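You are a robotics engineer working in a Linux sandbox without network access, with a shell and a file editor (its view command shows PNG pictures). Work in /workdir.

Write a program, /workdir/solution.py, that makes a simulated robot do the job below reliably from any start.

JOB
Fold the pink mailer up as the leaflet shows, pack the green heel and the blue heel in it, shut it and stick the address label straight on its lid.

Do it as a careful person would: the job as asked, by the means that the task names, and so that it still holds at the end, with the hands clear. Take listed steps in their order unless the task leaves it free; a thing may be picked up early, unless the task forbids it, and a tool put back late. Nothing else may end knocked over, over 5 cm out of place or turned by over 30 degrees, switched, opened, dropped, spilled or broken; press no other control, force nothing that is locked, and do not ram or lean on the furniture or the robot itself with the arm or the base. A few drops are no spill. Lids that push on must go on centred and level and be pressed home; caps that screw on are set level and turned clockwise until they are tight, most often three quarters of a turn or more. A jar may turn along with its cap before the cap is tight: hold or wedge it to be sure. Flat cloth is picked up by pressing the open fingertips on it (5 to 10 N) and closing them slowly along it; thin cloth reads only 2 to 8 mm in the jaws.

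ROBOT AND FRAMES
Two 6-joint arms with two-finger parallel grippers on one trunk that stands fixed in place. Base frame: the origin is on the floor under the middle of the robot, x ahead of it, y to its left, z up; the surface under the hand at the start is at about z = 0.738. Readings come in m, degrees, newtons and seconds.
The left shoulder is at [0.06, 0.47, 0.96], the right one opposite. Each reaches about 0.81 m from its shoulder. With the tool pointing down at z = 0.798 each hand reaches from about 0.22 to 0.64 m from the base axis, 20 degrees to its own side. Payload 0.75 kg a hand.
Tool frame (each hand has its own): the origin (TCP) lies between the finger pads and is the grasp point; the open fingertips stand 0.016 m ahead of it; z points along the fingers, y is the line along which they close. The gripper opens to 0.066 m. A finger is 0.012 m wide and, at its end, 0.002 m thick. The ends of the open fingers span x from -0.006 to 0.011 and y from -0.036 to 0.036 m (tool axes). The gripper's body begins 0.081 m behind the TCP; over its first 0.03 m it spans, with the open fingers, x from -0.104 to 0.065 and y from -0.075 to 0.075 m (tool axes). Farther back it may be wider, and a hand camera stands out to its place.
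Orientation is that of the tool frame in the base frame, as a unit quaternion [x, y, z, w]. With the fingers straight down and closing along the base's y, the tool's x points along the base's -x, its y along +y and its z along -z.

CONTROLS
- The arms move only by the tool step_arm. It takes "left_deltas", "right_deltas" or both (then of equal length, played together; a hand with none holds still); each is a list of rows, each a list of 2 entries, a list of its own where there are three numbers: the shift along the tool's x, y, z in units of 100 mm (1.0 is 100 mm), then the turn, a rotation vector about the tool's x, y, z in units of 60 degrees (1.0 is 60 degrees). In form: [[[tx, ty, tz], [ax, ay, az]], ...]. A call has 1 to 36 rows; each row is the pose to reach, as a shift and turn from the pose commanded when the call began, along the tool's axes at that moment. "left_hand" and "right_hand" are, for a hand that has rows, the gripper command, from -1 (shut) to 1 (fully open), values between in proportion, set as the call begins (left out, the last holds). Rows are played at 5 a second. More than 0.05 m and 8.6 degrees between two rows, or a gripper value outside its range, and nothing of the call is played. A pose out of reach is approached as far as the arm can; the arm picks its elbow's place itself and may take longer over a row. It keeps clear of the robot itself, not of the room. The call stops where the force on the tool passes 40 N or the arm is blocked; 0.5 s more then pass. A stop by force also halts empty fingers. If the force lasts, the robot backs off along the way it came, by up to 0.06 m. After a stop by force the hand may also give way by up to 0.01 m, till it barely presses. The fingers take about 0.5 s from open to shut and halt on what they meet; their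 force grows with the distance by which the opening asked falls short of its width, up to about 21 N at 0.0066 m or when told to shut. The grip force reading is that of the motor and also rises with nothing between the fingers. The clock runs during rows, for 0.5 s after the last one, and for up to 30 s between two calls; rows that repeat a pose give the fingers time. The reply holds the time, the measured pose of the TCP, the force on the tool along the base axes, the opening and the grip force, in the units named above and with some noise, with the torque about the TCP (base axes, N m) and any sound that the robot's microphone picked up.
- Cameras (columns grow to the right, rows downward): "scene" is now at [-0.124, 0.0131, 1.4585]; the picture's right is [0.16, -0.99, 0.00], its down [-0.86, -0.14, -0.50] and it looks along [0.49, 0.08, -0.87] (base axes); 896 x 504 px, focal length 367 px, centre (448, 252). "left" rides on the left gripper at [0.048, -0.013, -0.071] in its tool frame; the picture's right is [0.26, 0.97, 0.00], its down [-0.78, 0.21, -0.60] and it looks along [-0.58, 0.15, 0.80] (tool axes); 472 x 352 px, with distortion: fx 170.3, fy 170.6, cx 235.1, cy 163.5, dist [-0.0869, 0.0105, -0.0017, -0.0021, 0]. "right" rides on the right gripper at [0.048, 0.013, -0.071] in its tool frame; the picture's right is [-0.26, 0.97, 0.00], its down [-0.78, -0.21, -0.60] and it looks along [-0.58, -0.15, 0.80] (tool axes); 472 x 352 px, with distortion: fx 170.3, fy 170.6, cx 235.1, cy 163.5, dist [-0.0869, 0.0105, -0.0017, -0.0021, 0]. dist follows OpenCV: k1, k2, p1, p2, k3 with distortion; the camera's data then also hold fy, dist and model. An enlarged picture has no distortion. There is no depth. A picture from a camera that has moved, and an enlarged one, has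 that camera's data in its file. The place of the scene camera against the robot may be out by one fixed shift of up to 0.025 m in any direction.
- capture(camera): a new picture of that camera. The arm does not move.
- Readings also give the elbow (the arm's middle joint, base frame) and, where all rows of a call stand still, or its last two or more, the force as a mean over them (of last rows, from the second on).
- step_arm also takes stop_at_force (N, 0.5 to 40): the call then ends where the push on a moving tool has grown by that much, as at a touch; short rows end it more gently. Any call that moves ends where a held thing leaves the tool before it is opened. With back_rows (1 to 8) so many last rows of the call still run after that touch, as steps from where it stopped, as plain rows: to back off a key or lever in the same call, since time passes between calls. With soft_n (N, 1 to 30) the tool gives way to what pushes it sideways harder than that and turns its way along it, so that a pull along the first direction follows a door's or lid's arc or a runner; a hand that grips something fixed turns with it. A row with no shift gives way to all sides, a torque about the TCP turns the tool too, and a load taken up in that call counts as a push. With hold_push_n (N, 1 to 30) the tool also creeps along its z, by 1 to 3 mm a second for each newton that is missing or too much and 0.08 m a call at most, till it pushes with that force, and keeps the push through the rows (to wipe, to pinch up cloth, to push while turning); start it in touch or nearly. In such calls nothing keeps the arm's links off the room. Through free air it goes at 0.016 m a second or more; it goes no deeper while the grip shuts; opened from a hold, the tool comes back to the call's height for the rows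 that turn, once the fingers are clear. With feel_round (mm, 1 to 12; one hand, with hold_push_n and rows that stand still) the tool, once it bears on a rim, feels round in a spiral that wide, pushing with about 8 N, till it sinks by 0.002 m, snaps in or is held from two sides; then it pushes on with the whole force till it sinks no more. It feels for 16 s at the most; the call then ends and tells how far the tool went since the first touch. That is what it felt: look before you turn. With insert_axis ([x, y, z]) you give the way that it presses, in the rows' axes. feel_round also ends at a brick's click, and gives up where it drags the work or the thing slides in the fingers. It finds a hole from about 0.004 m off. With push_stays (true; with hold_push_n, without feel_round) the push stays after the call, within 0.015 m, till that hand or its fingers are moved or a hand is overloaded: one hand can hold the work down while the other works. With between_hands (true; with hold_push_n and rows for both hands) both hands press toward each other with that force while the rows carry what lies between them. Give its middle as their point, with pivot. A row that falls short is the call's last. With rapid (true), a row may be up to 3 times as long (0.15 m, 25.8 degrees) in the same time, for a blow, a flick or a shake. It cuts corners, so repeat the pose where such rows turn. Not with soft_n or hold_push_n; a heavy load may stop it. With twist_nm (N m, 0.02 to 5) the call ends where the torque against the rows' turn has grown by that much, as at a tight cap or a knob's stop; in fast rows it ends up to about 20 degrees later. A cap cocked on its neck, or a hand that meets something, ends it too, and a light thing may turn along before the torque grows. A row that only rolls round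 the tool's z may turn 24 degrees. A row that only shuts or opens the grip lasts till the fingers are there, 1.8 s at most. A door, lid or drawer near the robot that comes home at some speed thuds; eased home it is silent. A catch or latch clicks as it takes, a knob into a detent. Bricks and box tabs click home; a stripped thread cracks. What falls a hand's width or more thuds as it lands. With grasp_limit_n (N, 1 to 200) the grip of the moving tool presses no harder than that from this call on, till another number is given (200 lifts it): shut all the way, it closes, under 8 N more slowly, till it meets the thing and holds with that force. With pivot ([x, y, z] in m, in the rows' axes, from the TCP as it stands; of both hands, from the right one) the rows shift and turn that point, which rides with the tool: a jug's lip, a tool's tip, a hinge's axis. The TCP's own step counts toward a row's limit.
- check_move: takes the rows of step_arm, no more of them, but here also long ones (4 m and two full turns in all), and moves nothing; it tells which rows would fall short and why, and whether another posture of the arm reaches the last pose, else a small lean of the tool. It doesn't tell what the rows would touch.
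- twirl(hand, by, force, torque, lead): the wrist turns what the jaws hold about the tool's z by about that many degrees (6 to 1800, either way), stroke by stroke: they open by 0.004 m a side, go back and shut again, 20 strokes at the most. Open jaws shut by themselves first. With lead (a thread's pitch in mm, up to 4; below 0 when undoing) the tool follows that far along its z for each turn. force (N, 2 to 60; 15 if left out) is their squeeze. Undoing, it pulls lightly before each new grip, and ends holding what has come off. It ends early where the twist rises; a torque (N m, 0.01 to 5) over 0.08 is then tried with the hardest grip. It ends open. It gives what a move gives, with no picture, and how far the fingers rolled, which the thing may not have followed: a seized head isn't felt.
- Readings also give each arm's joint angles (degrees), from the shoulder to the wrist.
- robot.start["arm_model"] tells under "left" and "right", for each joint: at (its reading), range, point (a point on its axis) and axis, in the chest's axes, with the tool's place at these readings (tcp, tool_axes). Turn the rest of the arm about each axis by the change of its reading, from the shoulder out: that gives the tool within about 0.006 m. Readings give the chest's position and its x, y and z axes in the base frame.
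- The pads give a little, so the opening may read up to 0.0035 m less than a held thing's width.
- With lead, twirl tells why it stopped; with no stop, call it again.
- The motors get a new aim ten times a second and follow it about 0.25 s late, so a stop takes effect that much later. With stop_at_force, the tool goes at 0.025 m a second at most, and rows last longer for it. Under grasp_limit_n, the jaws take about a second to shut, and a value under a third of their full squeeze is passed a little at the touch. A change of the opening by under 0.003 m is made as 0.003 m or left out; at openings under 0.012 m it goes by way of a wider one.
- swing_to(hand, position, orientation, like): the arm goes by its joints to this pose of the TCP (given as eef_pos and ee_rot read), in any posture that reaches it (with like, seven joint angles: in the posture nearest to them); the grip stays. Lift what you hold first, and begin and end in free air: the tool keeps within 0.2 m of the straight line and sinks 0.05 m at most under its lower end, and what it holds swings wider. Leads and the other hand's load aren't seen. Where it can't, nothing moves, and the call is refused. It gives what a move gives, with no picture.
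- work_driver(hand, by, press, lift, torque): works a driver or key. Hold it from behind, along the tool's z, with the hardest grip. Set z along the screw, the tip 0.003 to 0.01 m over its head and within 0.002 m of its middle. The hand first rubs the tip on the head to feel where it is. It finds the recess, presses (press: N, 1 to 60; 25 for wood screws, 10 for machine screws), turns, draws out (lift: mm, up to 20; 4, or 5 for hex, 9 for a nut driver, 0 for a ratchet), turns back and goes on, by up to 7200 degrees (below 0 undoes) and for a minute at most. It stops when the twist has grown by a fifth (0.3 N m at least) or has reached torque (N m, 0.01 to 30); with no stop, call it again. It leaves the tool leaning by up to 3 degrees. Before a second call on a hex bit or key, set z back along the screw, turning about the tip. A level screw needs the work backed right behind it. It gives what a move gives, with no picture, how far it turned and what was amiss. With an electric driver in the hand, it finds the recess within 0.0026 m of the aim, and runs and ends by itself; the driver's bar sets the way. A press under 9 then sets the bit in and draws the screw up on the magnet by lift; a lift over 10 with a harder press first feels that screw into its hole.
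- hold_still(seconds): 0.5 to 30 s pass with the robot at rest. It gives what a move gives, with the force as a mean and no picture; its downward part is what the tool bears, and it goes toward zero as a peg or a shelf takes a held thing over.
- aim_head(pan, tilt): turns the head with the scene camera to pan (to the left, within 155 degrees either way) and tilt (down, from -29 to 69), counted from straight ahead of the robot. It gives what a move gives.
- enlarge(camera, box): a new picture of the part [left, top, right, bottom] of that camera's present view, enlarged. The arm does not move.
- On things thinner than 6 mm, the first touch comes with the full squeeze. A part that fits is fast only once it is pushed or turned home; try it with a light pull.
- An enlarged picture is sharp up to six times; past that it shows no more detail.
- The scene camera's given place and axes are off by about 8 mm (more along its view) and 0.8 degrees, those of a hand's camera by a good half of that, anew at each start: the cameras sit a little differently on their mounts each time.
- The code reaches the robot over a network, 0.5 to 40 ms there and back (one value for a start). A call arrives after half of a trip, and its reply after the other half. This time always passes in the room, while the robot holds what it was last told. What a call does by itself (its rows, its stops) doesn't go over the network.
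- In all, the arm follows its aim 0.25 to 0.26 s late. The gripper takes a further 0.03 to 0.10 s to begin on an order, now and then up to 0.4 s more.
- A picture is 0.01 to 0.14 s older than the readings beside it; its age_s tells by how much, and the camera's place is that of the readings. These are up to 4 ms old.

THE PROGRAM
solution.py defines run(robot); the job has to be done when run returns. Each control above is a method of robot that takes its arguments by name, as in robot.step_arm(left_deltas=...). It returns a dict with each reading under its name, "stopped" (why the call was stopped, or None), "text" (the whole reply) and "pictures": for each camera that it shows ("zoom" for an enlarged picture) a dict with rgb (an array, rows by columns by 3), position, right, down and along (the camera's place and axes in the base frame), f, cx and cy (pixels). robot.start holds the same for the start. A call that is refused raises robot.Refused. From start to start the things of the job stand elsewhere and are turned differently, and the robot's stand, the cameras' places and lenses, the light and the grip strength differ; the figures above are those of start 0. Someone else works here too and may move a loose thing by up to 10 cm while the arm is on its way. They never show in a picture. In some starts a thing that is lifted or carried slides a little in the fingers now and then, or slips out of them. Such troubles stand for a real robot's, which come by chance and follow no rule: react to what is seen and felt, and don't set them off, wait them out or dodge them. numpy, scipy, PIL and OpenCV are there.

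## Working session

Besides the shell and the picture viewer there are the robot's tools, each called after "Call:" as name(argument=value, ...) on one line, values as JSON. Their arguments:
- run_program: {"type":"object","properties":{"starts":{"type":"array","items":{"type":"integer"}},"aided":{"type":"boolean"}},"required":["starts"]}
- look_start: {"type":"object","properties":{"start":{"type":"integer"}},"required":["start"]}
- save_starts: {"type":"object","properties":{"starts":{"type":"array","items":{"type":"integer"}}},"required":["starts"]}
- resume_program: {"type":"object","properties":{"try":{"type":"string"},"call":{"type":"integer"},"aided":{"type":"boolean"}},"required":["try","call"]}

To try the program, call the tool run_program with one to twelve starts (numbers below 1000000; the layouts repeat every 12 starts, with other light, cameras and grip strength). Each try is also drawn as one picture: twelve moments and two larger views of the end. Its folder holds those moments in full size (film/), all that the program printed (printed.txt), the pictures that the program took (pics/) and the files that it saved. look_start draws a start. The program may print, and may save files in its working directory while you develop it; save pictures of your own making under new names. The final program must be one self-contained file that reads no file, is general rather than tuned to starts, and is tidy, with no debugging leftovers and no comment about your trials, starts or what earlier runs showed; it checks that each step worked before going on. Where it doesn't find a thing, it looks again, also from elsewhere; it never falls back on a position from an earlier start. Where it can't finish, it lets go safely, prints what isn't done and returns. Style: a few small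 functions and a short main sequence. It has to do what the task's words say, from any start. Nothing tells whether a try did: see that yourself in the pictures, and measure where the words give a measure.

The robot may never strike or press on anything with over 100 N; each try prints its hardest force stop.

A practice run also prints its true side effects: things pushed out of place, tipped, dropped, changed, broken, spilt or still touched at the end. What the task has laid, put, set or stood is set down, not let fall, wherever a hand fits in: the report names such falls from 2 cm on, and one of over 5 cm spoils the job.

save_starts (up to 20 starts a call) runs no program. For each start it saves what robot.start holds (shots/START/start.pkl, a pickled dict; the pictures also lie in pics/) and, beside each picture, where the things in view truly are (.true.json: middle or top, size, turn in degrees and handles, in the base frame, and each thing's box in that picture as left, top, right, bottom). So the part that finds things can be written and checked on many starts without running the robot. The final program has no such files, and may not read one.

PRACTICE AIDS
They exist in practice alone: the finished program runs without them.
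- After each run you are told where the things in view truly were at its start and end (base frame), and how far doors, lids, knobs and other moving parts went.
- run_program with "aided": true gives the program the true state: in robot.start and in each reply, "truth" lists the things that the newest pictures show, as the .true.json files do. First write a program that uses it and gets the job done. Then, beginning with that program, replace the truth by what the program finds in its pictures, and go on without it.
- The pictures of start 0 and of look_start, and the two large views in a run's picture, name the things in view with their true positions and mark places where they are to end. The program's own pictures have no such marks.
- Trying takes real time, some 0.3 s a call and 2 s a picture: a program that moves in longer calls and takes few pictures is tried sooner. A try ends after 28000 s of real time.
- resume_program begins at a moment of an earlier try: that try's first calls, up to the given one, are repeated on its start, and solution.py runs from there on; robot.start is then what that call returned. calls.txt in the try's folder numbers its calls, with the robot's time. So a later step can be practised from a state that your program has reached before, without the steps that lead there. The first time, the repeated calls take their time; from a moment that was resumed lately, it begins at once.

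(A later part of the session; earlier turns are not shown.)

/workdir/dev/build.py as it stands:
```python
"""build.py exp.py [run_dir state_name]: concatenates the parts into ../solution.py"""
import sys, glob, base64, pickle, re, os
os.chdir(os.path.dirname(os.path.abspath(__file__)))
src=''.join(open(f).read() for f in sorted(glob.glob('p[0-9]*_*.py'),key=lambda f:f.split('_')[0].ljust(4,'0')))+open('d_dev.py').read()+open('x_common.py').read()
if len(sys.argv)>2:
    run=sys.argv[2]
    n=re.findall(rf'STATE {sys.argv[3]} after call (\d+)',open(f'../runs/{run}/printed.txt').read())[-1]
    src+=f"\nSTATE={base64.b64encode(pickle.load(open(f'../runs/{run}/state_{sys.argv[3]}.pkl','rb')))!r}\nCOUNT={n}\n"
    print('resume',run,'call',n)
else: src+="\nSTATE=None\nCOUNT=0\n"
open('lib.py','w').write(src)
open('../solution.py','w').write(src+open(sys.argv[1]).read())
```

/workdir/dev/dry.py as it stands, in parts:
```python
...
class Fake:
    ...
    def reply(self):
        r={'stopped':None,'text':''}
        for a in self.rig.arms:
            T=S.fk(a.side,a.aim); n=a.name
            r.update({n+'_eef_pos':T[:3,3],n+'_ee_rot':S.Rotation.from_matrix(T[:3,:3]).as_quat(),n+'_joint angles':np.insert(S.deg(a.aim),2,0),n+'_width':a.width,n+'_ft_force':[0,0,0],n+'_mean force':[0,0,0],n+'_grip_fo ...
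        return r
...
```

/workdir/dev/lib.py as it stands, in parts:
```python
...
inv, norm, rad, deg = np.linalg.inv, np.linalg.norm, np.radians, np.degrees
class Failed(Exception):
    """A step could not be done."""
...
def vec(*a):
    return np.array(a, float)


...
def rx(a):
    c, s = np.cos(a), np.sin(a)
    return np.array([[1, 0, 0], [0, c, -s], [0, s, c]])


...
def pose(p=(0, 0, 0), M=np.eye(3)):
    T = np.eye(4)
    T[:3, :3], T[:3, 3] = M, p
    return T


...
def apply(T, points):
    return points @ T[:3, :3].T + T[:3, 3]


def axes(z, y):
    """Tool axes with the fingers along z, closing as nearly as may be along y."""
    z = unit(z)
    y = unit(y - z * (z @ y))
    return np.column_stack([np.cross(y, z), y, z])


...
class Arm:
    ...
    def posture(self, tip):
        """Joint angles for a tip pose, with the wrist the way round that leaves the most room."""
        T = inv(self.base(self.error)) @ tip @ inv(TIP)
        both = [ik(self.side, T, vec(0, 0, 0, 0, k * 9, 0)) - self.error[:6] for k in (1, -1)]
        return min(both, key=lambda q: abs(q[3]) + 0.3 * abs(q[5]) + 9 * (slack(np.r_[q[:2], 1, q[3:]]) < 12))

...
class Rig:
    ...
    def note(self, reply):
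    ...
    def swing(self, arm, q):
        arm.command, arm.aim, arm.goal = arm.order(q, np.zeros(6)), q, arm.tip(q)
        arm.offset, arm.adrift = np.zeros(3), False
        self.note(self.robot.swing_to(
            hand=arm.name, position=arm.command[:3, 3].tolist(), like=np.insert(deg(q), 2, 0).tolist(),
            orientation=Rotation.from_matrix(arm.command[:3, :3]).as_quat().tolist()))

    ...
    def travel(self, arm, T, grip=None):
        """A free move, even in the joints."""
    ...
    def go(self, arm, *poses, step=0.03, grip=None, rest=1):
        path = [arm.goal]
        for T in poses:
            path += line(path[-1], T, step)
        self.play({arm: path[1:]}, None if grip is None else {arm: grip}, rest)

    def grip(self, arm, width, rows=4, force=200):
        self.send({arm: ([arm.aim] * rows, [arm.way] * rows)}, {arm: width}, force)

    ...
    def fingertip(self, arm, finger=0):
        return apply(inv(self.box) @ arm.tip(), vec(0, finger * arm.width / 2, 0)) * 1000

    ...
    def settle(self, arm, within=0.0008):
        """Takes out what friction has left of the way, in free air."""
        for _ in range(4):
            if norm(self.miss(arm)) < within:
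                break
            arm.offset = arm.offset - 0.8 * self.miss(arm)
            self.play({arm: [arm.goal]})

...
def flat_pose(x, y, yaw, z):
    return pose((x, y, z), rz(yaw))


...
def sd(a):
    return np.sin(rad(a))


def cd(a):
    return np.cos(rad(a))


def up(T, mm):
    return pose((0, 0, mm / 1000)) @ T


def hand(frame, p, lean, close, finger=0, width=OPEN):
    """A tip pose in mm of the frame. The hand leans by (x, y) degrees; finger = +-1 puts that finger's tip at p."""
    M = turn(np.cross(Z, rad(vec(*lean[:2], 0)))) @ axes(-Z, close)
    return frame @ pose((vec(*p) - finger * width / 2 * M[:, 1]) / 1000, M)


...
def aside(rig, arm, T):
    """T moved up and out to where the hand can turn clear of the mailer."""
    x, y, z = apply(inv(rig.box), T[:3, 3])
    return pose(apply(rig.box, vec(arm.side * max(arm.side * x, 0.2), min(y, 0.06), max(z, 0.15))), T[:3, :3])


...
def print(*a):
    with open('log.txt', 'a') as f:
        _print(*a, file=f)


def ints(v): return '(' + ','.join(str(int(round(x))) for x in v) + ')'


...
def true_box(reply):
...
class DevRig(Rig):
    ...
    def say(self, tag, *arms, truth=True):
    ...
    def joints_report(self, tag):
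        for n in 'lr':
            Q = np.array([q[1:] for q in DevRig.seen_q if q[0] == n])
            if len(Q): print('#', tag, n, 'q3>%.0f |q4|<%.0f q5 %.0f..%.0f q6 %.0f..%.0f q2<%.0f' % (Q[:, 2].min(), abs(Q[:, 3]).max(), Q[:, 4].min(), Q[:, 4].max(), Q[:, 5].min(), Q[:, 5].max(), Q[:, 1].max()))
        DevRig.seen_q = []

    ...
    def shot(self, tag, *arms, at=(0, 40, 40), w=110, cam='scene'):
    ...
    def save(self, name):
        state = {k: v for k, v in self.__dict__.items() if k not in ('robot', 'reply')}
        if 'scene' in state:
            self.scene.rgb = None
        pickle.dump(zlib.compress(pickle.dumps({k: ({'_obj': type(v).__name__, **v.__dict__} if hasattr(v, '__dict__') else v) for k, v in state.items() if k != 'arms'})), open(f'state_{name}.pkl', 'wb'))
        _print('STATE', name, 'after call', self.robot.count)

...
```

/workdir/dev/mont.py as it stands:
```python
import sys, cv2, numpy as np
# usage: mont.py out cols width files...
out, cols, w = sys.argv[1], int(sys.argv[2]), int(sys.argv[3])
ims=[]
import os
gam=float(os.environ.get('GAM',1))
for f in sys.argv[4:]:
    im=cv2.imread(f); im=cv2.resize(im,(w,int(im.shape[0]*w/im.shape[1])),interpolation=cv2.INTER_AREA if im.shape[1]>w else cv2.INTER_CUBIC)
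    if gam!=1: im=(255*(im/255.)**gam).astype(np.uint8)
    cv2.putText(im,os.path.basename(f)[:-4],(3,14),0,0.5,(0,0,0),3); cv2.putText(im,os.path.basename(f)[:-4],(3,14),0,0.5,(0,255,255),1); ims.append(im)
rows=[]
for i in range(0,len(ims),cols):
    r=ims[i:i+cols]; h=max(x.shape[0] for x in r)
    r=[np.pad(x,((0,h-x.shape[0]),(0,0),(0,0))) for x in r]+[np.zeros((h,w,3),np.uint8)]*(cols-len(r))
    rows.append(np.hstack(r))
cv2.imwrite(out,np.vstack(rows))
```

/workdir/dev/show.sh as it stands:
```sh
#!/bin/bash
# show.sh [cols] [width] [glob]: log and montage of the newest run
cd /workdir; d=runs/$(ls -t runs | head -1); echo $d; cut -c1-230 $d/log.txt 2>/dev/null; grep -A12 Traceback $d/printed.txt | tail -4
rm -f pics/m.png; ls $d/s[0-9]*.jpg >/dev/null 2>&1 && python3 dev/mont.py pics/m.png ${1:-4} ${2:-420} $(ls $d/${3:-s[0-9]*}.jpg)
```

Call:
resume_program(try="068_start3", call=443, aided=true)

```text
start 3: the program ran to its end; ended at 795 s after 12 calls; force stops 0; side effects: none; picture: runs/069_start3/film.png
truly, at the start (base frame, m): pink mailer middle [0.337, 0.037, 0.745], turned -104.0 degrees; green heel middle [0.36, 0.385, 0.753], turned -7.0 degrees; pink mailer inside top [0.341, 0.036, 0.747], turned -104.0 degrees; blue heel middle [0.531, 0.244, 0.753], turned 15.0 degrees; address label middle [0.428, -0.192, 0.819], turned -121.0 degrees; pink mailer right outer wall middle [0.308, -0.078, 0.745], turned to -0.0 degrees (shut 90.0, open 0.0); pink mailer right back ear middle [0.391, -0.089, 0.745], turned to 0.0 degrees (shut 90.0, open 0.0); pink mailer right wall top middle [0.3, -0.111, 0.745], turned to 0.0 degrees (shut 90.0, open 0.0); pink mailer back wall middle [0.419, 0.016, 0.745], turned to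 -0.0 degrees (shut 90.0, open 0.0); pink mailer right inner wall middle [0.292, -0.143, 0.745], turned to 0.0 degrees (shut 90.0, open 0.0); pink mailer right front ear middle [0.23, -0.048, 0.745], turned to -0.0 degrees (shut 90.0, open 0.0); pink mailer right lid wing middle [0.476, -0.101, 0.745], turned to 0.0 degrees (shut 90.0, open 0.0); pink mailer front wall middle [0.256, 0.058, 0.745], turned to 0.0 degrees (shut 90.0, open 0.0); pink mailer lid middle [0.5, -0.004, 0.745], turned to -0.0 degrees (shut 90.0, open 0.0); label feeder middle [0.469, -0.217, 0.781], turned -121.0 degrees; pink mailer left back ear middle [0.445, 0.122, 0.745], turned to 0.0 degrees (shut 90.0, open 0.0)
truly, at the end (base frame, m): address label middle [0.421, -0.191, 0.819], turned -118.0 degrees; label feeder middle [0.463, -0.214, 0.781], turned -118.0 degrees; pink mailer left wall top middle [0.34, 0.211, 0.807], turned to 87.1 degrees (shut 90.0, open 0.0); pink mailer left outer wall middle [0.341, 0.214, 0.776], turned to 89.5 degrees (shut 90.0, open 0.0); pink mailer left lid wing middle [0.341, 0.203, 0.782], turned to 89.0 degrees (shut 90.0, open 0.0); pink mailer left inner wall middle [0.34, 0.207, 0.777], turned to 92.3 degrees (shut 90.0, open 0.0); pink mailer right wall top middle [0.331, 0.04, 0.806], turned to 88.3 degrees (shut 90.0, open 0.0); pink mailer right outer wall middle [0.33, 0.037, 0.776], turned to 89.5 degrees (shut 90.0, open 0.0); pink mailer right lid wing middle [0.332, 0.048, 0.782], turned to 89.0 degrees (shut 90.0, open 0.0); pink mailer lid middle [0.336, 0.125, 0.804], turned to 91.5 degrees (shut 90.0, open 0.0); pink mailer back wall middle [0.389, 0.122, 0.776], turned to 91.1 degrees (shut 90.0, open 0.0); large bare heel middle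 [0.371, -0.399, 0.755], turned -75.0 degrees; pink mailer front wall middle [0.281, 0.129, 0.775], turned to 89.3 degrees (shut 90.0, open 0.0); small bare heel middle [0.476, -0.399, 0.752], turned -120.0 degrees; medium bare heel middle [0.266, -0.399, 0.753], turned 70.0 degrees; long divider middle [0.381, -0.474, 0.761], turned 0.0 degrees
truly, parts that move: pink mailer right outer wall turns from 90 (shut) to 0 (open) degrees: -0 at the start, -0 to 89.5 on the way, 89.5 at the end; pink mailer right back ear turns from 90 (shut) to 0 (open) degrees: 0 at the start, 0 to 0 on the way, 0 at the end; pink mailer right wall top turns from 90 (shut) to 0 (open) degrees: 0 at the start, 0 to 88.3 on the way, 88.3 at the end; pink mailer back wall turns from 90 (shut) to 0 (open) degrees: -0 at the start, -0 to 91.1 on the way, 91.1 at the end; pink mailer right inner wall turns from 90 (shut) to 0 (open) degrees: 0 at the start, 0 to 0 on the way, 0 at the end; pink mailer right front ear turns from 90 (shut) to 0 (open) degrees: -0 at the start, -0 to -0 on the way, -0 at the end; pink mailer right lid wing turns from 90 (shut) to 0 (open) degrees: 0 at the start, 0 to 89 on the way, 89 at the end; pink mailer front wall turns from 90 (shut) to 0 (open) degrees: 0 at the start, 0 to 89.3 on the way, 89.3 at the end
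STATE v after call 455
```

```bash
cd /workdir && dev/show.sh 3 472
```

```text
runs/069_start3
at | L92 lt87
y-28 | r (0,-25,13) m(0,3,0) F(-4,5,-1) w0.0 g32.4
     address label (0,0,7) -121.0 0 [0.819, 0.836]
     label feeder (0,48,-38) -121.0 0 [0.744, 0.819]
y-33 | r (0,-25,13) m(0,8,0) F(0,9,-2) w0.0 g32.4
     address label (1,0,7) -120.0 0 [0.819, 0.835]
     label feeder (0,48,-38) -120.0 0 [0.744, 0.819]
y-39 | r (1,-27,13) m(1,12,0) F(1,12,-2) w0.0 g32.0
     address label (2,-1,7) -120.0 0 [0.819, 0.835]
     label feeder (0,46,-38) -120.0 0 [0.744, 0.819]
y-46 | r (3,-31,12) m(3,15,-1) F(2,14,-4) w0.2 g32.0
     address label (3,-4,7) -119.0 0 [0.819, 0.835]
     label feeder (0,43,-38) -119.0 0 [0.744, 0.819]
pull | L92 lt87
open | r (2,-25,15) m(2,-1,2) F(1,-2,0) w30.1 g0.3
     address label (3,-7,3) -118.0 0 [0.819, 0.828]
     label feeder (1,41,-38) -118.0 0 [0.744, 0.819]
open | L92 lt87
back | r (0,-44,32) m(0,0,-1) F(2,0,-2) w30.1 g0.0
     address label (3,-7,-1) -118.0 0 [0.818, 0.82]
     label feeder (1,41,-38) -118.0 0 [0.744, 0.819]
back | L92 lt87
```

```bash
cd /workdir/dev
cat > e25.py <<'E'

@guarded
def run(rig, L, R):
    lab = rig.box
    def at(y, z, l=-45): return hand(lab, (0, y, z), (0, l), -Y)
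    def flap(a, r): return at(-11.7 - r * cd(a), r * sd(a), a - 90)
    def where():
        for t in rig.reply.get('truth', []):
            if t['name'] in ('address label', 'label feeder'): print('    ', t['name'], ints(apply(inv(lab), vec(*t['centre'])) * 1000), t['yaw'], t['tilt'], t['foot_top_z'])
    def tell(t):
        rig.shot(t, cam='right')
    tell('at')
    rig.go(R, at(-45, 8), at(-50, 6, -80)); rig.settle(R, .001)
    rig.go(R, flap(10, 4), step=.005, grip=.02); rig.settle(R, .0005); rig.say('in', R, truth=False); rig.save('u')
    rig.grip(R, 0); rig.say('pinched', R, truth=False); where(); tell('p')
    for y, z in ((-20, 2), (-26, 4), (-30, 8)):
        rig.go(R, at(y, z, -80), step=.002); rig.say(f'y{y}', R, truth=False); where()
    tell('pull')
    if rig.fingertip(R)[1] > -22:
        rig.go(R, flap(10, 5))
        for a in (45, 70, 90, 110):
            rig.go(R, flap(a, 7), step=.002); rig.say(f'a{a}', R, truth=False); where()
            rig.go(R, flap(a, 14), step=.002); rig.say(f'a{a}', R, truth=False); where()
        tell('peel')
    else:
        rig.go(R, at(-50, 30, -80), step=.003); rig.say('up', R, truth=False); where(); tell('up')
    rig.save('v')
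E
python3 build.py e25.py 067_start3 t && python3 dry.py
```

```text
resume 067_start3 call 430
STATE u after call 433
STATE v after call 441
dry ok, s 13.0
```

Call:
resume_program(try="067_start3", call=430, aided=true)

```text
start 3: the program ran to its end; ended at 799 s after 23 calls; force stops 0; side effects: sp label is still touched; picture: runs/070_start3/film.png
truly, at the start (base frame, m): pink mailer middle [0.337, 0.037, 0.745], turned -104.0 degrees; green heel middle [0.36, 0.385, 0.753], turned -7.0 degrees; pink mailer inside top [0.341, 0.036, 0.747], turned -104.0 degrees; blue heel middle [0.531, 0.244, 0.753], turned 15.0 degrees; address label middle [0.428, -0.192, 0.819], turned -121.0 degrees; pink mailer right outer wall middle [0.308, -0.078, 0.745], turned to -0.0 degrees (shut 90.0, open 0.0); pink mailer right back ear middle [0.391, -0.089, 0.745], turned to 0.0 degrees (shut 90.0, open 0.0); pink mailer right wall top middle [0.3, -0.111, 0.745], turned to 0.0 degrees (shut 90.0, open 0.0); pink mailer back wall middle [0.419, 0.016, 0.745], turned to -0.0 degrees (shut 90.0, open 0.0); pink mailer right inner wall middle [0.292, -0.143, 0.745], turned to 0.0 degrees (shut 90.0, open 0.0); pink mailer right front ear middle [0.23, -0.048, 0.745], turned to -0.0 degrees (shut 90.0, open 0.0); pink mailer right lid wing middle [0.476, -0.101, 0.745], turned to 0.0 degrees (shut 90.0, open 0.0); pink mailer front wall middle [0.256, 0.058, 0.745], turned to 0.0 degrees (shut 90.0, open 0.0); pink mailer lid middle [0.5, -0.004, 0.745], turned to -0.0 degrees (shut 90.0, open 0.0); label feeder middle [0.469, -0.217, 0.781], turned -121.0 degrees; pink mailer left back ear middle [0.445, 0.122, 0.745], turned to 0.0 degrees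 (shut 90.0, open 0.0)
truly, at the end (base frame, m): address label middle [0.422, -0.192, 0.83], turned -120.0 degrees; label feeder middle [0.463, -0.215, 0.781], turned -120.0 degrees; pink mailer left wall top middle [0.34, 0.211, 0.807], turned to 87.1 degrees (shut 90.0, open 0.0); pink mailer left outer wall middle [0.341, 0.214, 0.776], turned to 89.5 degrees (shut 90.0, open 0.0); pink mailer left lid wing middle [0.341, 0.203, 0.782], turned to 89.0 degrees (shut 90.0, open 0.0); pink mailer left inner wall middle [0.34, 0.207, 0.777], turned to 92.3 degrees (shut 90.0, open 0.0); small bare heel middle [0.476, -0.399, 0.752], turned -120.0 degrees; large bare heel middle [0.371, -0.399, 0.755], turned -75.0 degrees; pink mailer lid middle [0.336, 0.125, 0.804], turned to 91.5 degrees (shut 90.0, open 0.0); pink mailer right wall top middle [0.331, 0.04, 0.806], turned to 88.3 degrees (shut 90.0, open 0.0); pink mailer back wall middle [0.389, 0.122, 0.776], turned to 91.1 degrees (shut 90.0, open 0.0); pink mailer right outer wall middle [0.33, 0.037, 0.776], turned to 89.5 degrees (shut 90.0, open 0.0); pink mailer right lid wing middle [0.332, 0.048, 0.782], turned to 89.0 degrees (shut 90.0, open 0.0); pink mailer front wall middle [0.281, 0.129, 0.775], turned to 89.3 degrees (shut 90.0, open 0.0); medium bare heel middle [0.266, -0.399, 0.753], turned 70.0 degrees; long divider middle [0.381, -0.474, 0.761], turned 0.0 degrees
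truly, parts that move: pink mailer right outer wall turns from 90 (shut) to 0 (open) degrees: -0 at the start, -0 to 89.5 on the way, 89.5 at the end; pink mailer right back ear turns from 90 (shut) to 0 (open) degrees: 0 at the start, 0 to 0 on the way, 0 at the end; pink mailer right wall top turns from 90 (shut) to 0 (open) degrees: 0 at the start, 0 to 88.3 on the way, 88.3 at the end; pink mailer back wall turns from 90 (shut) to 0 (open) degrees: -0 at the start, -0 to 91.1 on the way, 91.1 at the end; pink mailer right inner wall turns from 90 (shut) to 0 (open) degrees: 0 at the start, 0 to 0 on the way, 0 at the end; pink mailer right front ear turns from 90 (shut) to 0 (open) degrees: -0 at the start, -0 to -0 on the way, -0 at the end; pink mailer right lid wing turns from 90 (shut) to 0 (open) degrees: 0 at the start, 0 to 89 on the way, 89 at the end; pink mailer front wall turns from 90 (shut) to 0 (open) degrees: 0 at the start, 0 to 89.3 on the way, 89.3 at the end
STATE u after call 437
STATE v after call 453
```

```bash
cd /workdir && dev/show.sh 2 600
```

```text
runs/070_start3
at | L92 lt87
in | r (0,-16,0) m(0,0,0) F(-1,-1,1) w20.0 g0.1
pinched | r (0,-15,1) m(0,0,0) F(3,-2,4) w0.0 g31.9
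     address label (0,0,1) -121.0 0 [0.819, 0.824]
     label feeder (0,48,-38) -121.0 0 [0.744, 0.819]
p | L92 lt87
y-20 | r (0,-16,1) m(0,4,-1) F(1,8,-6) w0.0 g32.1
     address label (0,0,1) -121.0 0 [0.819, 0.824]
     label feeder (0,48,-38) -121.0 0 [0.744, 0.819]
y-26 | r (1,-17,1) m(1,9,-3) F(-2,12,-8) w0.0 g32.1
     address label (1,-1,1) -120.0 0 [0.819, 0.824]
     label feeder (1,47,-38) -120.0 0 [0.744, 0.819]
y-30 | r (3,-21,1) m(3,9,-7) F(-10,9,-12) w0.0 g32.3
     address label (3,-4,1) -120.0 0 [0.819, 0.824]
     label feeder (1,43,-38) -120.0 0 [0.744, 0.819]
pull | L92 lt87
a45 | r (2,-19,3) m(2,-3,-1) F(-1,-4,-2) w0.0 g31.7
     address label (3,-5,7) -120.0 0 [0.819, 0.836]
     label feeder (1,43,-38) -120.0 0 [0.744, 0.819]
a45 | r (3,-20,4) m(3,2,-6) F(2,5,-14) w0.0 g31.9
     address label (3,-5,8) -120.0 0 [0.819, 0.837]
     label feeder (2,42,-38) -120.0 0 [0.744, 0.819]
a70 | r (1,-18,4) m(1,-4,-2) F(5,-4,-4) w0.0 g31.8
     address label (3,-5,10) -120.0 0 [0.819, 0.842]
     label feeder (2,42,-38) -120.0 0 [0.744, 0.819]
a70 | r (0,-19,7) m(0,-3,-7) F(0,0,-8) w0.0 g31.9
     address label (3,-5,10) -120.0 0 [0.819, 0.842]
     label feeder (2,42,-38) -120.0 0 [0.744, 0.819]
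a90 | r (-1,-16,7) m(-1,-5,0) F(10,-7,1) w0.0 g31.8
     address label (3,-5,11) -120.0 0 [0.819, 0.843]
     label feeder (2,42,-38) -120.0 0 [0.744, 0.819]
a90 | r (-1,-17,10) m(-1,-5,-4) F(2,-3,-6) w0.0 g31.8
     address label (3,-5,11) -120.0 0 [0.819, 0.843]
     label feeder (2,42,-38) -120.0 0 [0.744, 0.819]
a110 | r (-2,-13,10) m(-2,-4,3) F(8,-7,3) w0.0 g31.8
     address label (3,-5,10) -120.0 0 [0.819, 0.842]
     label feeder (2,42,-38) -120.0 0 [0.744, 0.819]
a110 | r (-2,-12,13) m(-2,-5,0) F(1,-6,-3) w0.0 g31.7
     address label (3,-5,10) -120.0 0 [0.819, 0.842]
     label feeder (2,42,-38) -120.0 0 [0.744, 0.819]
peel | L92 lt87
```

```bash
cd /workdir/dev
tail -12 ../runs/067_start3/calls.txt | cut -c1-250; cat ../runs/067_start3/printed.txt | tail -5 | cut -c1-300
cat > e26.py <<'E'

@guarded
def run(rig, L, R):
    rig.robot.count = 0
    rig.note(rig.robot.start)
    lab = rig.box = flat_pose(.428, -.192, rad(-121), .8195)
    def at(y, z, l=-45): return hand(lab, (0, y, z), (0, l), -Y)
    def flap(a, r): return at(-11.7 - r * cd(a), r * sd(a), a - 90)
    def where():
        for t in rig.reply.get('truth', []):
            if t['name'] in ('address label', 'label feeder'): print('    ', t['name'], ints(apply(inv(lab), vec(*t['centre'])) * 1000), t['yaw'], t['tilt'], t['foot_top_z'])
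    def tell(t):
        rig.shot(t, cam='right')
    rig.swing(R, R.posture(at(-70, 120)))
    rig.go(R, at(-50, 6, -80), grip=.02); rig.settle(R, .001)
    tell('at')
    rig.go(R, flap(10, 6), step=.005); rig.settle(R, .0005); rig.say('in', R, truth=False); rig.save('u')
    rig.grip(R, 0); rig.say('pinched', R, truth=False); where(); tell('p')
    for y, z in ((-18, 6), (-18, 12), (-18, 20)):
        rig.go(R, at(y, z, -80), step=.002); rig.say(f'y{y}', R, truth=False); where()
    rig.note(rig.robot.hold_still(seconds=10)); rig.say('wait', R, truth=False); where()
    tell('pull')
    rig.save('v')
E
python3 build.py e26.py 067_start3 t && python3 dry.py
```

```text
427 769.1 s step_arm
428 770.8 s step_arm
429 770.8 s enlarge
430 770.9 s enlarge
431 772.4 s step_arm
432 772.4 s enlarge
433 772.5 s enlarge
434 774.6 s step_arm
435 774.6 s enlarge
436 774.7 s enlarge
437 776.7 s step_arm
438 776.7 s enlarge
STATE s after call 425
STATE t after call 430
resume 067_start3 call 430
STATE u after call 4
STATE v after call 11
dry ok, s 10.4
```

Call:
run_program(starts=[3], aided=true)

```text
start 3: the program ran to its end; ended at 27 s after 16 calls; force stops 0; side effects: sp label is still touched; picture: runs/071_start3/film.png
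truly, at the start (base frame, m): pink mailer middle [0.337, 0.037, 0.745], turned -104.0 degrees; green heel middle [0.36, 0.385, 0.753], turned -7.0 degrees; pink mailer inside top [0.341, 0.036, 0.747], turned -104.0 degrees; blue heel middle [0.531, 0.244, 0.753], turned 15.0 degrees; address label middle [0.428, -0.192, 0.819], turned -121.0 degrees; pink mailer right outer wall middle [0.308, -0.078, 0.745], turned to -0.0 degrees (shut 90.0, open 0.0); pink mailer right back ear middle [0.391, -0.089, 0.745], turned to 0.0 degrees (shut 90.0, open 0.0); pink mailer right wall top middle [0.3, -0.111, 0.745], turned to 0.0 degrees (shut 90.0, open 0.0); pink mailer back wall middle [0.419, 0.016, 0.745], turned to -0.0 degrees (shut 90.0, open 0.0); pink mailer right inner wall middle [0.292, -0.143, 0.745], turned to 0.0 degrees (shut 90.0, open 0.0); pink mailer right front ear middle [0.23, -0.048, 0.745], turned to -0.0 degrees (shut 90.0, open 0.0); pink mailer right lid wing middle [0.476, -0.101, 0.745], turned to 0.0 degrees (shut 90.0, open 0.0); pink mailer front wall middle [0.256, 0.058, 0.745], turned to 0.0 degrees (shut 90.0, open 0.0); pink mailer lid middle [0.5, -0.004, 0.745], turned to -0.0 degrees (shut 90.0, open 0.0); label feeder middle [0.469, -0.217, 0.781], turned -121.0 degrees; pink mailer left back ear middle [0.445, 0.122, 0.745], turned to 0.0 degrees (shut 90.0, open 0.0)
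truly, at the end (base frame, m): pink mailer middle [0.337, 0.037, 0.745], turned -104.0 degrees; green heel middle [0.36, 0.385, 0.753], turned -7.0 degrees; pink mailer inside top [0.341, 0.036, 0.747], turned -104.0 degrees; blue heel middle [0.531, 0.244, 0.753], turned 15.0 degrees; address label middle [0.425, -0.196, 0.824], turned -119.0 degrees; label feeder middle [0.467, -0.218, 0.783], turned -119.0 degrees; pink mailer right back ear middle [0.391, -0.089, 0.745], turned to 0.0 degrees (shut 90.0, open 0.0); pink mailer right lid wing middle [0.476, -0.101, 0.745], turned to 0.0 degrees (shut 90.0, open 0.0); pink mailer right inner wall middle [0.292, -0.143, 0.745], turned to 0.0 degrees (shut 90.0, open 0.0); pink mailer right wall top middle [0.3, -0.111, 0.745], turned to 0.0 degrees (shut 90.0, open 0.0); pink mailer right outer wall middle [0.308, -0.078, 0.745], turned to -0.0 degrees (shut 90.0, open 0.0); pink mailer back wall middle [0.419, 0.016, 0.745], turned to -0.0 degrees (shut 90.0, open 0.0); pink mailer lid middle [0.5, -0.004, 0.745], turned to -0.0 degrees (shut 90.0, open 0.0); pink mailer right front ear middle [0.23, -0.048, 0.745], turned to -0.0 degrees (shut 90.0, open 0.0); pink mailer tuck flap middle [0.576, -0.024, 0.745], turned to -0.0 degrees (shut 90.0, open 0.0); small bare heel middle [0.476, -0.399, 0.752], turned -120.0 degrees
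truly, parts that move: pink mailer right outer wall turns from 90 (shut) to 0 (open) degrees: -0 at the start, -0 to -0 on the way, -0 at the end; pink mailer right back ear turns from 90 (shut) to 0 (open) degrees: 0 at the start, 0 to 0 on the way, 0 at the end; pink mailer right wall top turns from 90 (shut) to 0 (open) degrees: 0 at the start, 0 to 0 on the way, 0 at the end; pink mailer back wall turns from 90 (shut) to 0 (open) degrees: -0 at the start, -0 to -0 on the way, -0 at the end; pink mailer right inner wall turns from 90 (shut) to 0 (open) degrees: 0 at the start, 0 to 0 on the way, 0 at the end; pink mailer right front ear turns from 90 (shut) to 0 (open) degrees: -0 at the start, -0 to -0 on the way, -0 at the end; pink mailer right lid wing turns from 90 (shut) to 0 (open) degrees: 0 at the start, 0 to 0 on the way, 0 at the end; pink mailer front wall turns from 90 (shut) to 0 (open) degrees: 0 at the start, 0 to 0 on the way, 0 at the end
STATE u after call 9
STATE v after call 16
```

```bash
cd /workdir && dev/show.sh 3 600
```

```text
runs/071_start3
at |  | off -149.5 -195.6 16.8
in | r (0,-18,1) m(0,0,0) F(-1,-1,1) w19.6 g0.0
pinched | r (0,-18,1) m(0,0,0) F(-4,-1,1) w0.0 g32.4
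     address label (0,0,1) -121.0 0 [0.819, 0.824]
     label feeder (0,48,-38) -121.0 0 [0.744, 0.819]
p |  | off -149.4 -195.7 16.9
y-18 | r (1,-18,1) m(1,0,-5) F(-11,3,-10) w0.0 g32.1
     address label (1,1,1) -121.0 0 [0.819, 0.824]
     label feeder (0,48,-38) -121.0 0 [0.744, 0.819]
y-18 | r (3,-18,1) m(3,0,-11) F(-10,1,-15) w0.0 g31.8
     address label (2,-1,1) -120.0 0 [0.819, 0.824]
     label feeder (1,47,-38) -120.0 0 [0.744, 0.819]
y-18 | r (5,-18,5) m(5,0,-15) F(-7,3,-18) w0.0 g32.1
     address label (4,0,4) -119.0 1 [0.821, 0.827]
     label feeder (2,47,-36) -119.0 1 [0.744, 0.822]
wait | r (5,-18,5) m(5,0,-15) F(-7,0,-18) w0.0 g32.3
     address label (5,-1,4) -119.0 2 [0.821, 0.828]
     label feeder (2,47,-36) -119.0 2 [0.744, 0.822]
pull |  | off -149.4 -195.7 16.9
```

```bash
cd /workdir/dev && cat > e26.py <<'E'

@guarded
def run(rig, L, R):
    def at(x, y, z, l=-80): return hand(rig.box, (x, y, z), (0, l), -Y)
    def tr():
        d = {t['name']: t for t in rig.reply.get('truth', [])}
        return d.get('address label'), d.get('label feeder')
    def look(tag):
        a, f = tr()
        if not a or not f: print(tag, 'no truth'); return False
        F = flat_pose(*f['centre'][:2], rad(f['yaw']), .8195) @ pose((0, -.048, 0))
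        p = apply(inv(F), vec(*a['centre'])) * 1000
        rig.say(tag + f" label {ints(p)} {a['foot_top_z']} feeder {f['foot_top_z'][1]}", R, truth=False)
        rig.next = F
        return norm(p[:2]) > 6 or a['foot_top_z'][0] > f['foot_top_z'][1] + .002
    def test(name, x, y, force, moves, width=0):
        rig.go(R, at(x, -45, 5), at(x, y, 1), step=.008, grip=.016); rig.settle(R, .001)
        rig.grip(R, width, rows=8, force=force); look(name + ' pinched')
        for m in moves:
            rig.go(R, at(x + m[0], y + m[1], 1 + m[2], *m[3:]), step=.004)
            if look(f'{name} {m}'):
                rig.shot(name, cam='right'); rig.go(R, up(R.goal, 30)); look('up'); rig.shot(name, cam='right'); rig.save('v'); raise Failed('free')
        rig.shot(name, cam='right')
        rig.go(R, at(x, y, 1), step=.006); rig.go(R, R.goal, R.goal, R.goal, at(x, -45, 5), grip=.016, step=.008); look('back'); rig.box = rig.next
    rig.shot('a', cam='right')
    test('soft', 0, -20, 4, [(0, 0, 8), (0, -10, 0)])
    test('corner', 33, -20, 200, [(0, 0, 8), (-3, 3, 18, -45), (0, -10, 0)])
    test('corner2', -33, -20, 200, [(0, 0, 8), (3, 3, 18, -45), (0, -10, 0)])
    test('down', 0, -20, 200, [(0, 0, -10), (12, 0, 0), (0, 8, 0)])
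    test('edge', 0, -31, 200, [(0, 0, 10), (0, -12, 4)])
E
python3 build.py e26.py 071_start3 u && python3 dry.py
```

```text
resume 071_start3 call 9Traceback (most recent call last):
  File "/workdir/dev/dry.py", line 22, in <module>
    f=Fake(); S.run(f); print('dry ok, s',f.rows/5); os.system("grep -h 'CLASH\\|^#' log.txt 2>/dev/null | head -%s"%(sys.argv[1] if len(sys.argv)>1 else 20))
              ~~~~~^^^
  File "/workdir/solution.py", line 1069, in run
    body(rig, *rig.arms)
    ~~~~^^^^^^^^^^^^^^^^
  File "/workdir/solution.py", line 1136, in run
    test('soft', 0, -20, 4, [(0, 0, 8), (0, -10, 0)])
    ~~~~^^^^^^^^^^^^^^^^^^^^^^^^^^^^^^^^^^^^^^^^^^^^^
  File "/workdir/solution.py", line 1134, in test
    rig.go(R, at(x, y, 1), step=.006); rig.go(R, R.goal, R.goal, R.goal, at(x, -45, 5), grip=.016, step=.008); look('back'); rig.box = rig.next
                                                                                                                                       ^^^^^^^^
AttributeError: 'DevRig' object has no attribute 'next'
```

Call:
resume_program(try="071_start3", call=9, aided=true)

```text
start 3: the program ran to its end; ended at 40 s after 24 calls; force stops 0; side effects: sp label is still touched; picture: runs/072_start3/film.png
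truly, at the start (base frame, m): pink mailer middle [0.337, 0.037, 0.745], turned -104.0 degrees; green heel middle [0.36, 0.385, 0.753], turned -7.0 degrees; pink mailer inside top [0.341, 0.036, 0.747], turned -104.0 degrees; blue heel middle [0.531, 0.244, 0.753], turned 15.0 degrees; address label middle [0.428, -0.192, 0.819], turned -121.0 degrees; pink mailer right outer wall middle [0.308, -0.078, 0.745], turned to -0.0 degrees (shut 90.0, open 0.0); pink mailer right back ear middle [0.391, -0.089, 0.745], turned to 0.0 degrees (shut 90.0, open 0.0); pink mailer right wall top middle [0.3, -0.111, 0.745], turned to 0.0 degrees (shut 90.0, open 0.0); pink mailer back wall middle [0.419, 0.016, 0.745], turned to -0.0 degrees (shut 90.0, open 0.0); pink mailer right inner wall middle [0.292, -0.143, 0.745], turned to 0.0 degrees (shut 90.0, open 0.0); pink mailer right front ear middle [0.23, -0.048, 0.745], turned to -0.0 degrees (shut 90.0, open 0.0); pink mailer right lid wing middle [0.476, -0.101, 0.745], turned to 0.0 degrees (shut 90.0, open 0.0); pink mailer front wall middle [0.256, 0.058, 0.745], turned to 0.0 degrees (shut 90.0, open 0.0); pink mailer lid middle [0.5, -0.004, 0.745], turned to -0.0 degrees (shut 90.0, open 0.0); label feeder middle [0.469, -0.217, 0.781], turned -121.0 degrees; pink mailer left back ear middle [0.445, 0.122, 0.745], turned to 0.0 degrees (shut 90.0, open 0.0)
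truly, at the end (base frame, m): pink mailer middle [0.337, 0.037, 0.745], turned -104.0 degrees; green heel middle [0.36, 0.385, 0.753], turned -7.0 degrees; pink mailer inside top [0.341, 0.036, 0.747], turned -104.0 degrees; blue heel middle [0.531, 0.244, 0.753], turned 15.0 degrees; address label middle [0.422, -0.188, 0.853], turned -116.0 degrees; label feeder middle [0.467, -0.218, 0.781], turned -119.0 degrees; pink mailer right back ear middle [0.391, -0.089, 0.745], turned to 0.0 degrees (shut 90.0, open 0.0); pink mailer right inner wall middle [0.292, -0.143, 0.745], turned to 0.0 degrees (shut 90.0, open 0.0); pink mailer right wall top middle [0.3, -0.111, 0.745], turned to 0.0 degrees (shut 90.0, open 0.0); pink mailer right lid wing middle [0.476, -0.101, 0.745], turned to 0.0 degrees (shut 90.0, open 0.0); pink mailer right outer wall middle [0.308, -0.078, 0.745], turned to -0.0 degrees (shut 90.0, open 0.0); large bare heel middle [0.371, -0.399, 0.755], turned -75.0 degrees; small bare heel middle [0.476, -0.399, 0.752], turned -120.0 degrees; pink mailer back wall middle [0.419, 0.016, 0.745], turned to -0.0 degrees (shut 90.0, open 0.0); pink mailer right front ear middle [0.23, -0.048, 0.745], turned to -0.0 degrees (shut 90.0, open 0.0); pink mailer lid middle [0.5, -0.004, 0.745], turned to -0.0 degrees (shut 90.0, open 0.0)
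truly, parts that move: pink mailer right outer wall turns from 90 (shut) to 0 (open) degrees: -0 at the start, -0 to -0 on the way, -0 at the end; pink mailer right back ear turns from 90 (shut) to 0 (open) degrees: 0 at the start, 0 to 0 on the way, 0 at the end; pink mailer right wall top turns from 90 (shut) to 0 (open) degrees: 0 at the start, 0 to 0 on the way, 0 at the end; pink mailer back wall turns from 90 (shut) to 0 (open) degrees: -0 at the start, -0 to -0 on the way, -0 at the end; pink mailer right inner wall turns from 90 (shut) to 0 (open) degrees: 0 at the start, 0 to 0 on the way, 0 at the end; pink mailer right front ear turns from 90 (shut) to 0 (open) degrees: -0 at the start, -0 to -0 on the way, -0 at the end; pink mailer right lid wing turns from 90 (shut) to 0 (open) degrees: 0 at the start, 0 to 0 on the way, 0 at the end; pink mailer front wall turns from 90 (shut) to 0 (open) degrees: 0 at the start, 0 to 0 on the way, 0 at the end
STATE v after call 32
```

```bash
cd /workdir && dev/show.sh 3 600
```

```text
runs/072_start3
a |  | off -149.4 -195.7 16.9
soft pinched label (0,0,1) [0.819, 0.824] feeder 0.819 | r (-1,-20,2) m(-1,0,1) F(2,-2,0) w0.5 g7.5
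soft (0, 0, 8) label (0,0,2) [0.819, 0.825] feeder 0.819 | r (1,-20,2) m(1,0,-7) F(-8,-2,-8) w0.0 g32.3
soft (0, -10, 0) label (0,0,1) [0.819, 0.824] feeder 0.819 | r (1,-21,1) m(1,9,0) F(4,10,1) w0.0 g31.9
soft |  | off -149.4 -195.7 16.9
back label (0,0,-1) [0.819, 0.82] feeder 0.819 | r (-1,-45,6) m(-1,0,1) F(1,1,-4) w16.1 g0.0
corner pinched label (0,0,1) [0.819, 0.824] feeder 0.819 | r (31,-20,1) m(-2,0,0) F(4,0,4) w0.0 g32.0
corner (0, 0, 8) label (0,0,5) [0.819, 0.831] feeder 0.819 | r (33,-20,9) m(0,0,0) F(-2,0,-4) w0.0 g32.0
corner (-3, 3, 18, -45) label (-6,1,14) [0.819, 0.85] feeder 0.819 | r (27,-18,20) m(-3,-1,1) F(0,0,-2) w0.0 g31.5
corner |  | off -154.4 -192.2 15.9
up label (-4,-6,33) [0.825, 0.881] feeder 0.819 | r (27,-17,51) m(-3,0,2) F(0,-1,-4) w0.0 g31.3
corner |  | off -154.4 -192.2 15.9
FAILED free
failed | l (-332,-297,237) m(104,-28,163) F(0,0,0) w66.0 g0.0 | r (27,-17,51) m(-3,0,2) F(0,-1,-4) w0.0 g31.3 |  | off -154.4 -192.2 15.9
```

View /workdir/pics/m.png

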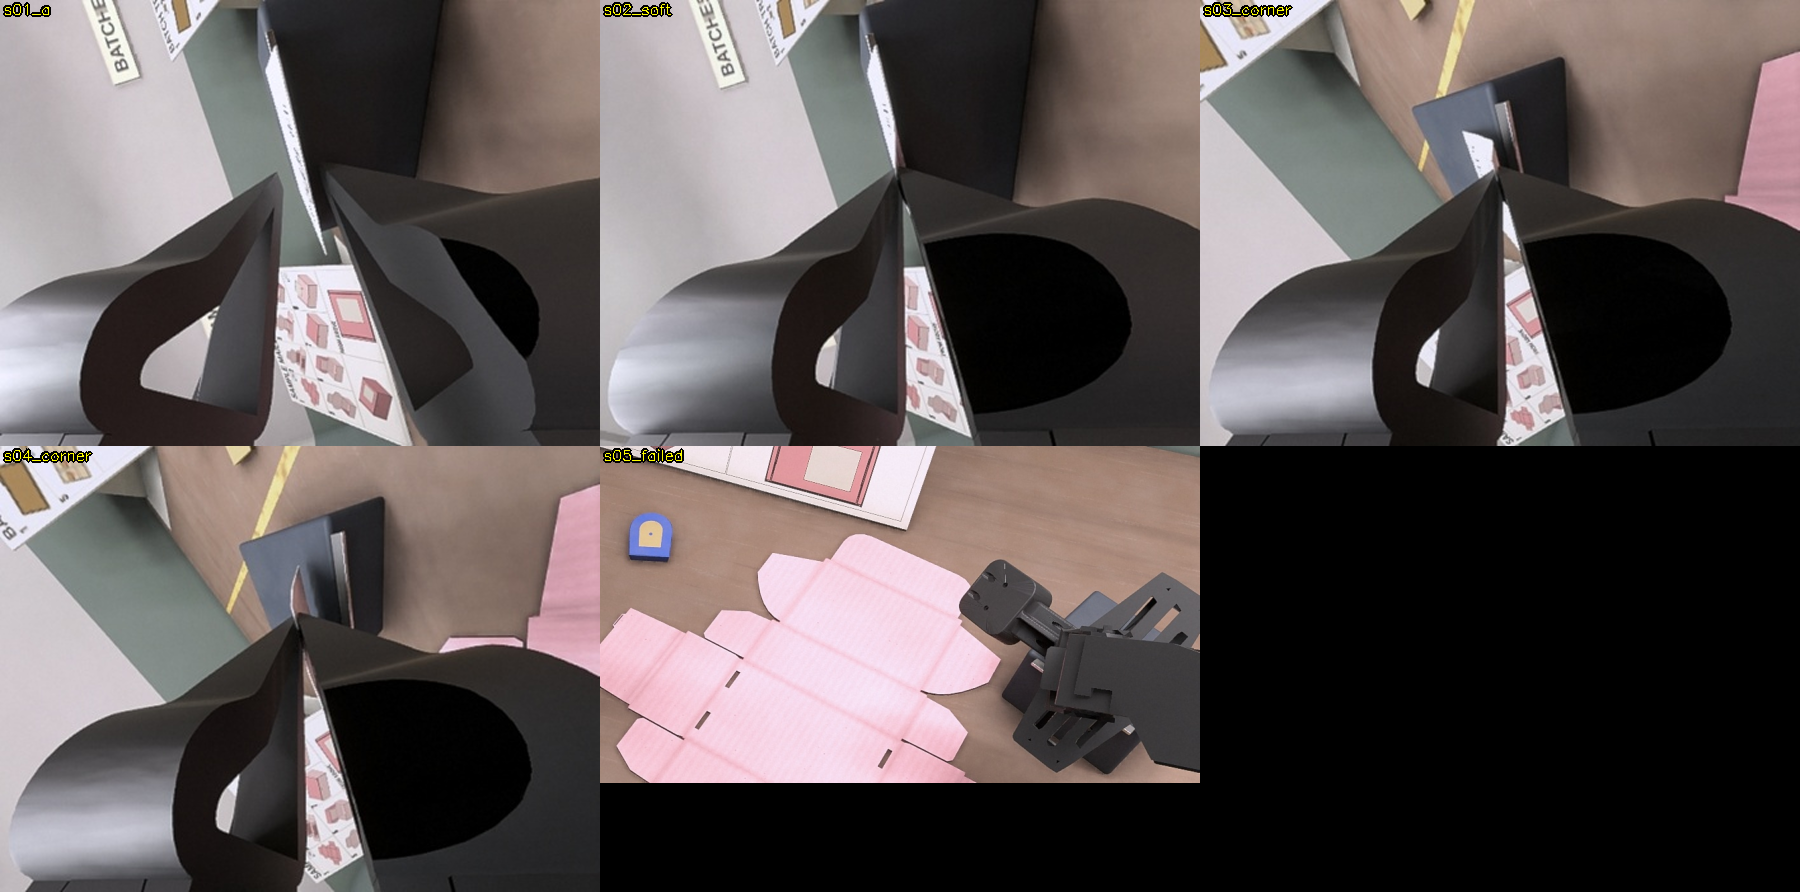

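```bash
cd /workdir/dev
cat > e27.py <<'E'

def corner(frame, a, b=35, back=0):
    M = axes(vec(-sd(b), cd(b), 0), -Z)
    return frame @ pose((0, -0.0117, 0), rx(rad(-a))) @ pose((vec(30, -10, 0) - back * M[:, 2]) / 1000, M)

@guarded
def run(rig, L, R):
    lab = rig.box
    def where(tag, *arms):
        s = tag
        for t in rig.reply.get('truth', []):
            if t['name'] == 'address label': s += f" label {ints(apply(inv(rig.box), vec(*t['centre'])) * 1000)} yaw {t['yaw'] - deg(np.arctan2(rig.box[1, 0], rig.box[0, 0])):.0f} t{t['tilt']} z{ints((vec(*t['foot_top_z']) - rig.box[2, 3]) * 1000)}"
        rig.say(s, *(arms or (R,)), truth=False)
    rig.shot('a', at=(-100, -100, 0), w=200)
    box = true_box(rig.reply) if rig.reply.get('truth') else flat_pose(.335, .125, rad(-93), .744)
    rig.go(R, corner(lab, 30, 35, 30), grip=.024); rig.settle(R, .001)
    rig.go(R, up(corner(lab, 30, 35, 0), -2), step=.006); rig.settle(R, .001); where('in')
    rig.go(R, corner(lab, 30), grip=0, rest=3); where('pinched')
    for x, z in ((-1, 8), (-4, 18), (-4, 60)):
        rig.go(R, corner(lab @ pose((x / 1000, 0, z / 1000)), 30), step=.005); where(f'peel{z}')
    rig.box = box
    top = box @ pose((.012, 0, .0648))
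    def held(h): return corner(top @ pose((0, .035, h / 1000), rx(rad(-32))) @ pose((0, -.035, 0)), 0)
    rig.go(R, held(60), held(8)); rig.settle(R, .001)
    rig.travel(L, hand(box, (-130, 20, 125), (-40, 0), Y))
    rig.shot('over', R, at=(0, 0, 65), w=70); rig.shot('over', cam='left'); where('over'); rig.save('u')
    rig.go(R, held(3)); where('touch')
    for t in (24, 16, 8, 2):
        rig.go(R, corner(top @ pose((0, .035, 0), rx(rad(-t))) @ pose((0, -.035, 0)), 32 - t), step=.003); where(f'lay{t}')
    rig.shot('laid', cam='left')
    rig.go(R, corner(top, 32, 35, 0) @ pose((0, -.004, 0)), grip=.008, rest=3); where('opened')
    rig.go(R, R.goal @ pose((0, 0, -.01)), step=.003); where('out1')
    rig.go(R, R.goal @ pose((0, 0, -.025)), step=.005); where('out2')
    rig.shot('out', cam='left')
    rig.go(R, aside(rig, R, R.goal)); rig.shot('out', R, at=(0, 0, 65), w=70); where('end')
    rig.joints_report('j')
    rig.save('v')
E
python3 build.py e27.py 067_start3 t && python3 dry.py
```

```text
resume 067_start3 call 430
# j l q3>94 |q4|<55 q5 53..89 q6 -116..75 q2<26
# j r q3>94 |q4|<120 q5 36..57 q6 44..96 q2<44
STATE u after call 442
STATE v after call 454
dry ok, s 37.0
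```

Call:
resume_program(try="067_start3", call=430, aided=true)

```text
start 3: the program crashed; ended at 783 s after 9 calls; force stops 0; side effects: sp label is still touched; picture: runs/073_start3/film.png
truly, at the start (base frame, m): pink mailer middle [0.337, 0.037, 0.745], turned -104.0 degrees; green heel middle [0.36, 0.385, 0.753], turned -7.0 degrees; pink mailer inside top [0.341, 0.036, 0.747], turned -104.0 degrees; blue heel middle [0.531, 0.244, 0.753], turned 15.0 degrees; address label middle [0.428, -0.192, 0.819], turned -121.0 degrees; pink mailer right outer wall middle [0.308, -0.078, 0.745], turned to -0.0 degrees (shut 90.0, open 0.0); pink mailer right back ear middle [0.391, -0.089, 0.745], turned to 0.0 degrees (shut 90.0, open 0.0); pink mailer right wall top middle [0.3, -0.111, 0.745], turned to 0.0 degrees (shut 90.0, open 0.0); pink mailer back wall middle [0.419, 0.016, 0.745], turned to -0.0 degrees (shut 90.0, open 0.0); pink mailer right inner wall middle [0.292, -0.143, 0.745], turned to 0.0 degrees (shut 90.0, open 0.0); pink mailer right front ear middle [0.23, -0.048, 0.745], turned to -0.0 degrees (shut 90.0, open 0.0); pink mailer right lid wing middle [0.476, -0.101, 0.745], turned to 0.0 degrees (shut 90.0, open 0.0); pink mailer front wall middle [0.256, 0.058, 0.745], turned to 0.0 degrees (shut 90.0, open 0.0); pink mailer lid middle [0.5, -0.004, 0.745], turned to -0.0 degrees (shut 90.0, open 0.0); label feeder middle [0.469, -0.217, 0.781], turned -121.0 degrees; pink mailer left back ear middle [0.445, 0.122, 0.745], turned to 0.0 degrees (shut 90.0, open 0.0)
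truly, at the end (base frame, m): address label middle [0.425, -0.188, 0.869], turned -117.0 degrees; label feeder middle [0.468, -0.217, 0.781], turned -120.0 degrees; pink mailer left wall top middle [0.34, 0.211, 0.807], turned to 87.1 degrees (shut 90.0, open 0.0); pink mailer left outer wall middle [0.341, 0.214, 0.776], turned to 89.5 degrees (shut 90.0, open 0.0); pink mailer left lid wing middle [0.341, 0.203, 0.782], turned to 89.0 degrees (shut 90.0, open 0.0); pink mailer left inner wall middle [0.34, 0.207, 0.777], turned to 92.3 degrees (shut 90.0, open 0.0); large bare heel middle [0.371, -0.399, 0.755], turned -75.0 degrees; pink mailer lid middle [0.336, 0.125, 0.804], turned to 91.5 degrees (shut 90.0, open 0.0); pink mailer back wall middle [0.389, 0.122, 0.776], turned to 91.1 degrees (shut 90.0, open 0.0); small bare heel middle [0.476, -0.399, 0.752], turned -120.0 degrees; pink mailer right wall top middle [0.331, 0.04, 0.806], turned to 88.3 degrees (shut 90.0, open 0.0); medium bare heel middle [0.266, -0.399, 0.753], turned 70.0 degrees; pink mailer right outer wall middle [0.33, 0.037, 0.776], turned to 89.5 degrees (shut 90.0, open 0.0); pink mailer tuck flap middle [0.284, 0.128, 0.775], turned to 88.1 degrees (shut 90.0, open 0.0); pink mailer front wall middle [0.281, 0.129, 0.775], turned to 89.3 degrees (shut 90.0, open 0.0); pink mailer right lid wing middle [0.332, 0.048, 0.782], turned to 89.0 degrees (shut 90.0, open 0.0)
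truly, parts that move: pink mailer right outer wall turns from 90 (shut) to 0 (open) degrees: -0 at the start, -0 to 89.5 on the way, 89.5 at the end; pink mailer right back ear turns from 90 (shut) to 0 (open) degrees: 0 at the start, 0 to 0 on the way, 0 at the end; pink mailer right wall top turns from 90 (shut) to 0 (open) degrees: 0 at the start, 0 to 88.3 on the way, 88.3 at the end; pink mailer back wall turns from 90 (shut) to 0 (open) degrees: -0 at the start, -0 to 91.1 on the way, 91.1 at the end; pink mailer right inner wall turns from 90 (shut) to 0 (open) degrees: 0 at the start, 0 to 0 on the way, 0 at the end; pink mailer right front ear turns from 90 (shut) to 0 (open) degrees: -0 at the start, -0 to 89.5 on the way, 89.5 at the end; pink mailer right lid wing turns from 90 (shut) to 0 (open) degrees: 0 at the start, 0 to 89 on the way, 89 at the end; pink mailer front wall turns from 90 (shut) to 0 (open) degrees: 0 at the start, 0 to 89.3 on the way, 89.3 at the end
Traceback (most recent call last):
  File "solution.py", line 1069, in run
    body(rig, *rig.arms)
    ~~~~^^^^^^^^^^^^^^^^
  File "solution.py", line 1132, in run
    top = box @ pose((.012, 0, .0648))
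          ~~~~^~~~~~~~~~~~~~~~~~~~~~~~
ValueError: matmul: Input operand 0 does not have enough dimensions (has 0, gufunc core with signature (n?,k),(k,m?)->(n?,m?) requires 1)
```

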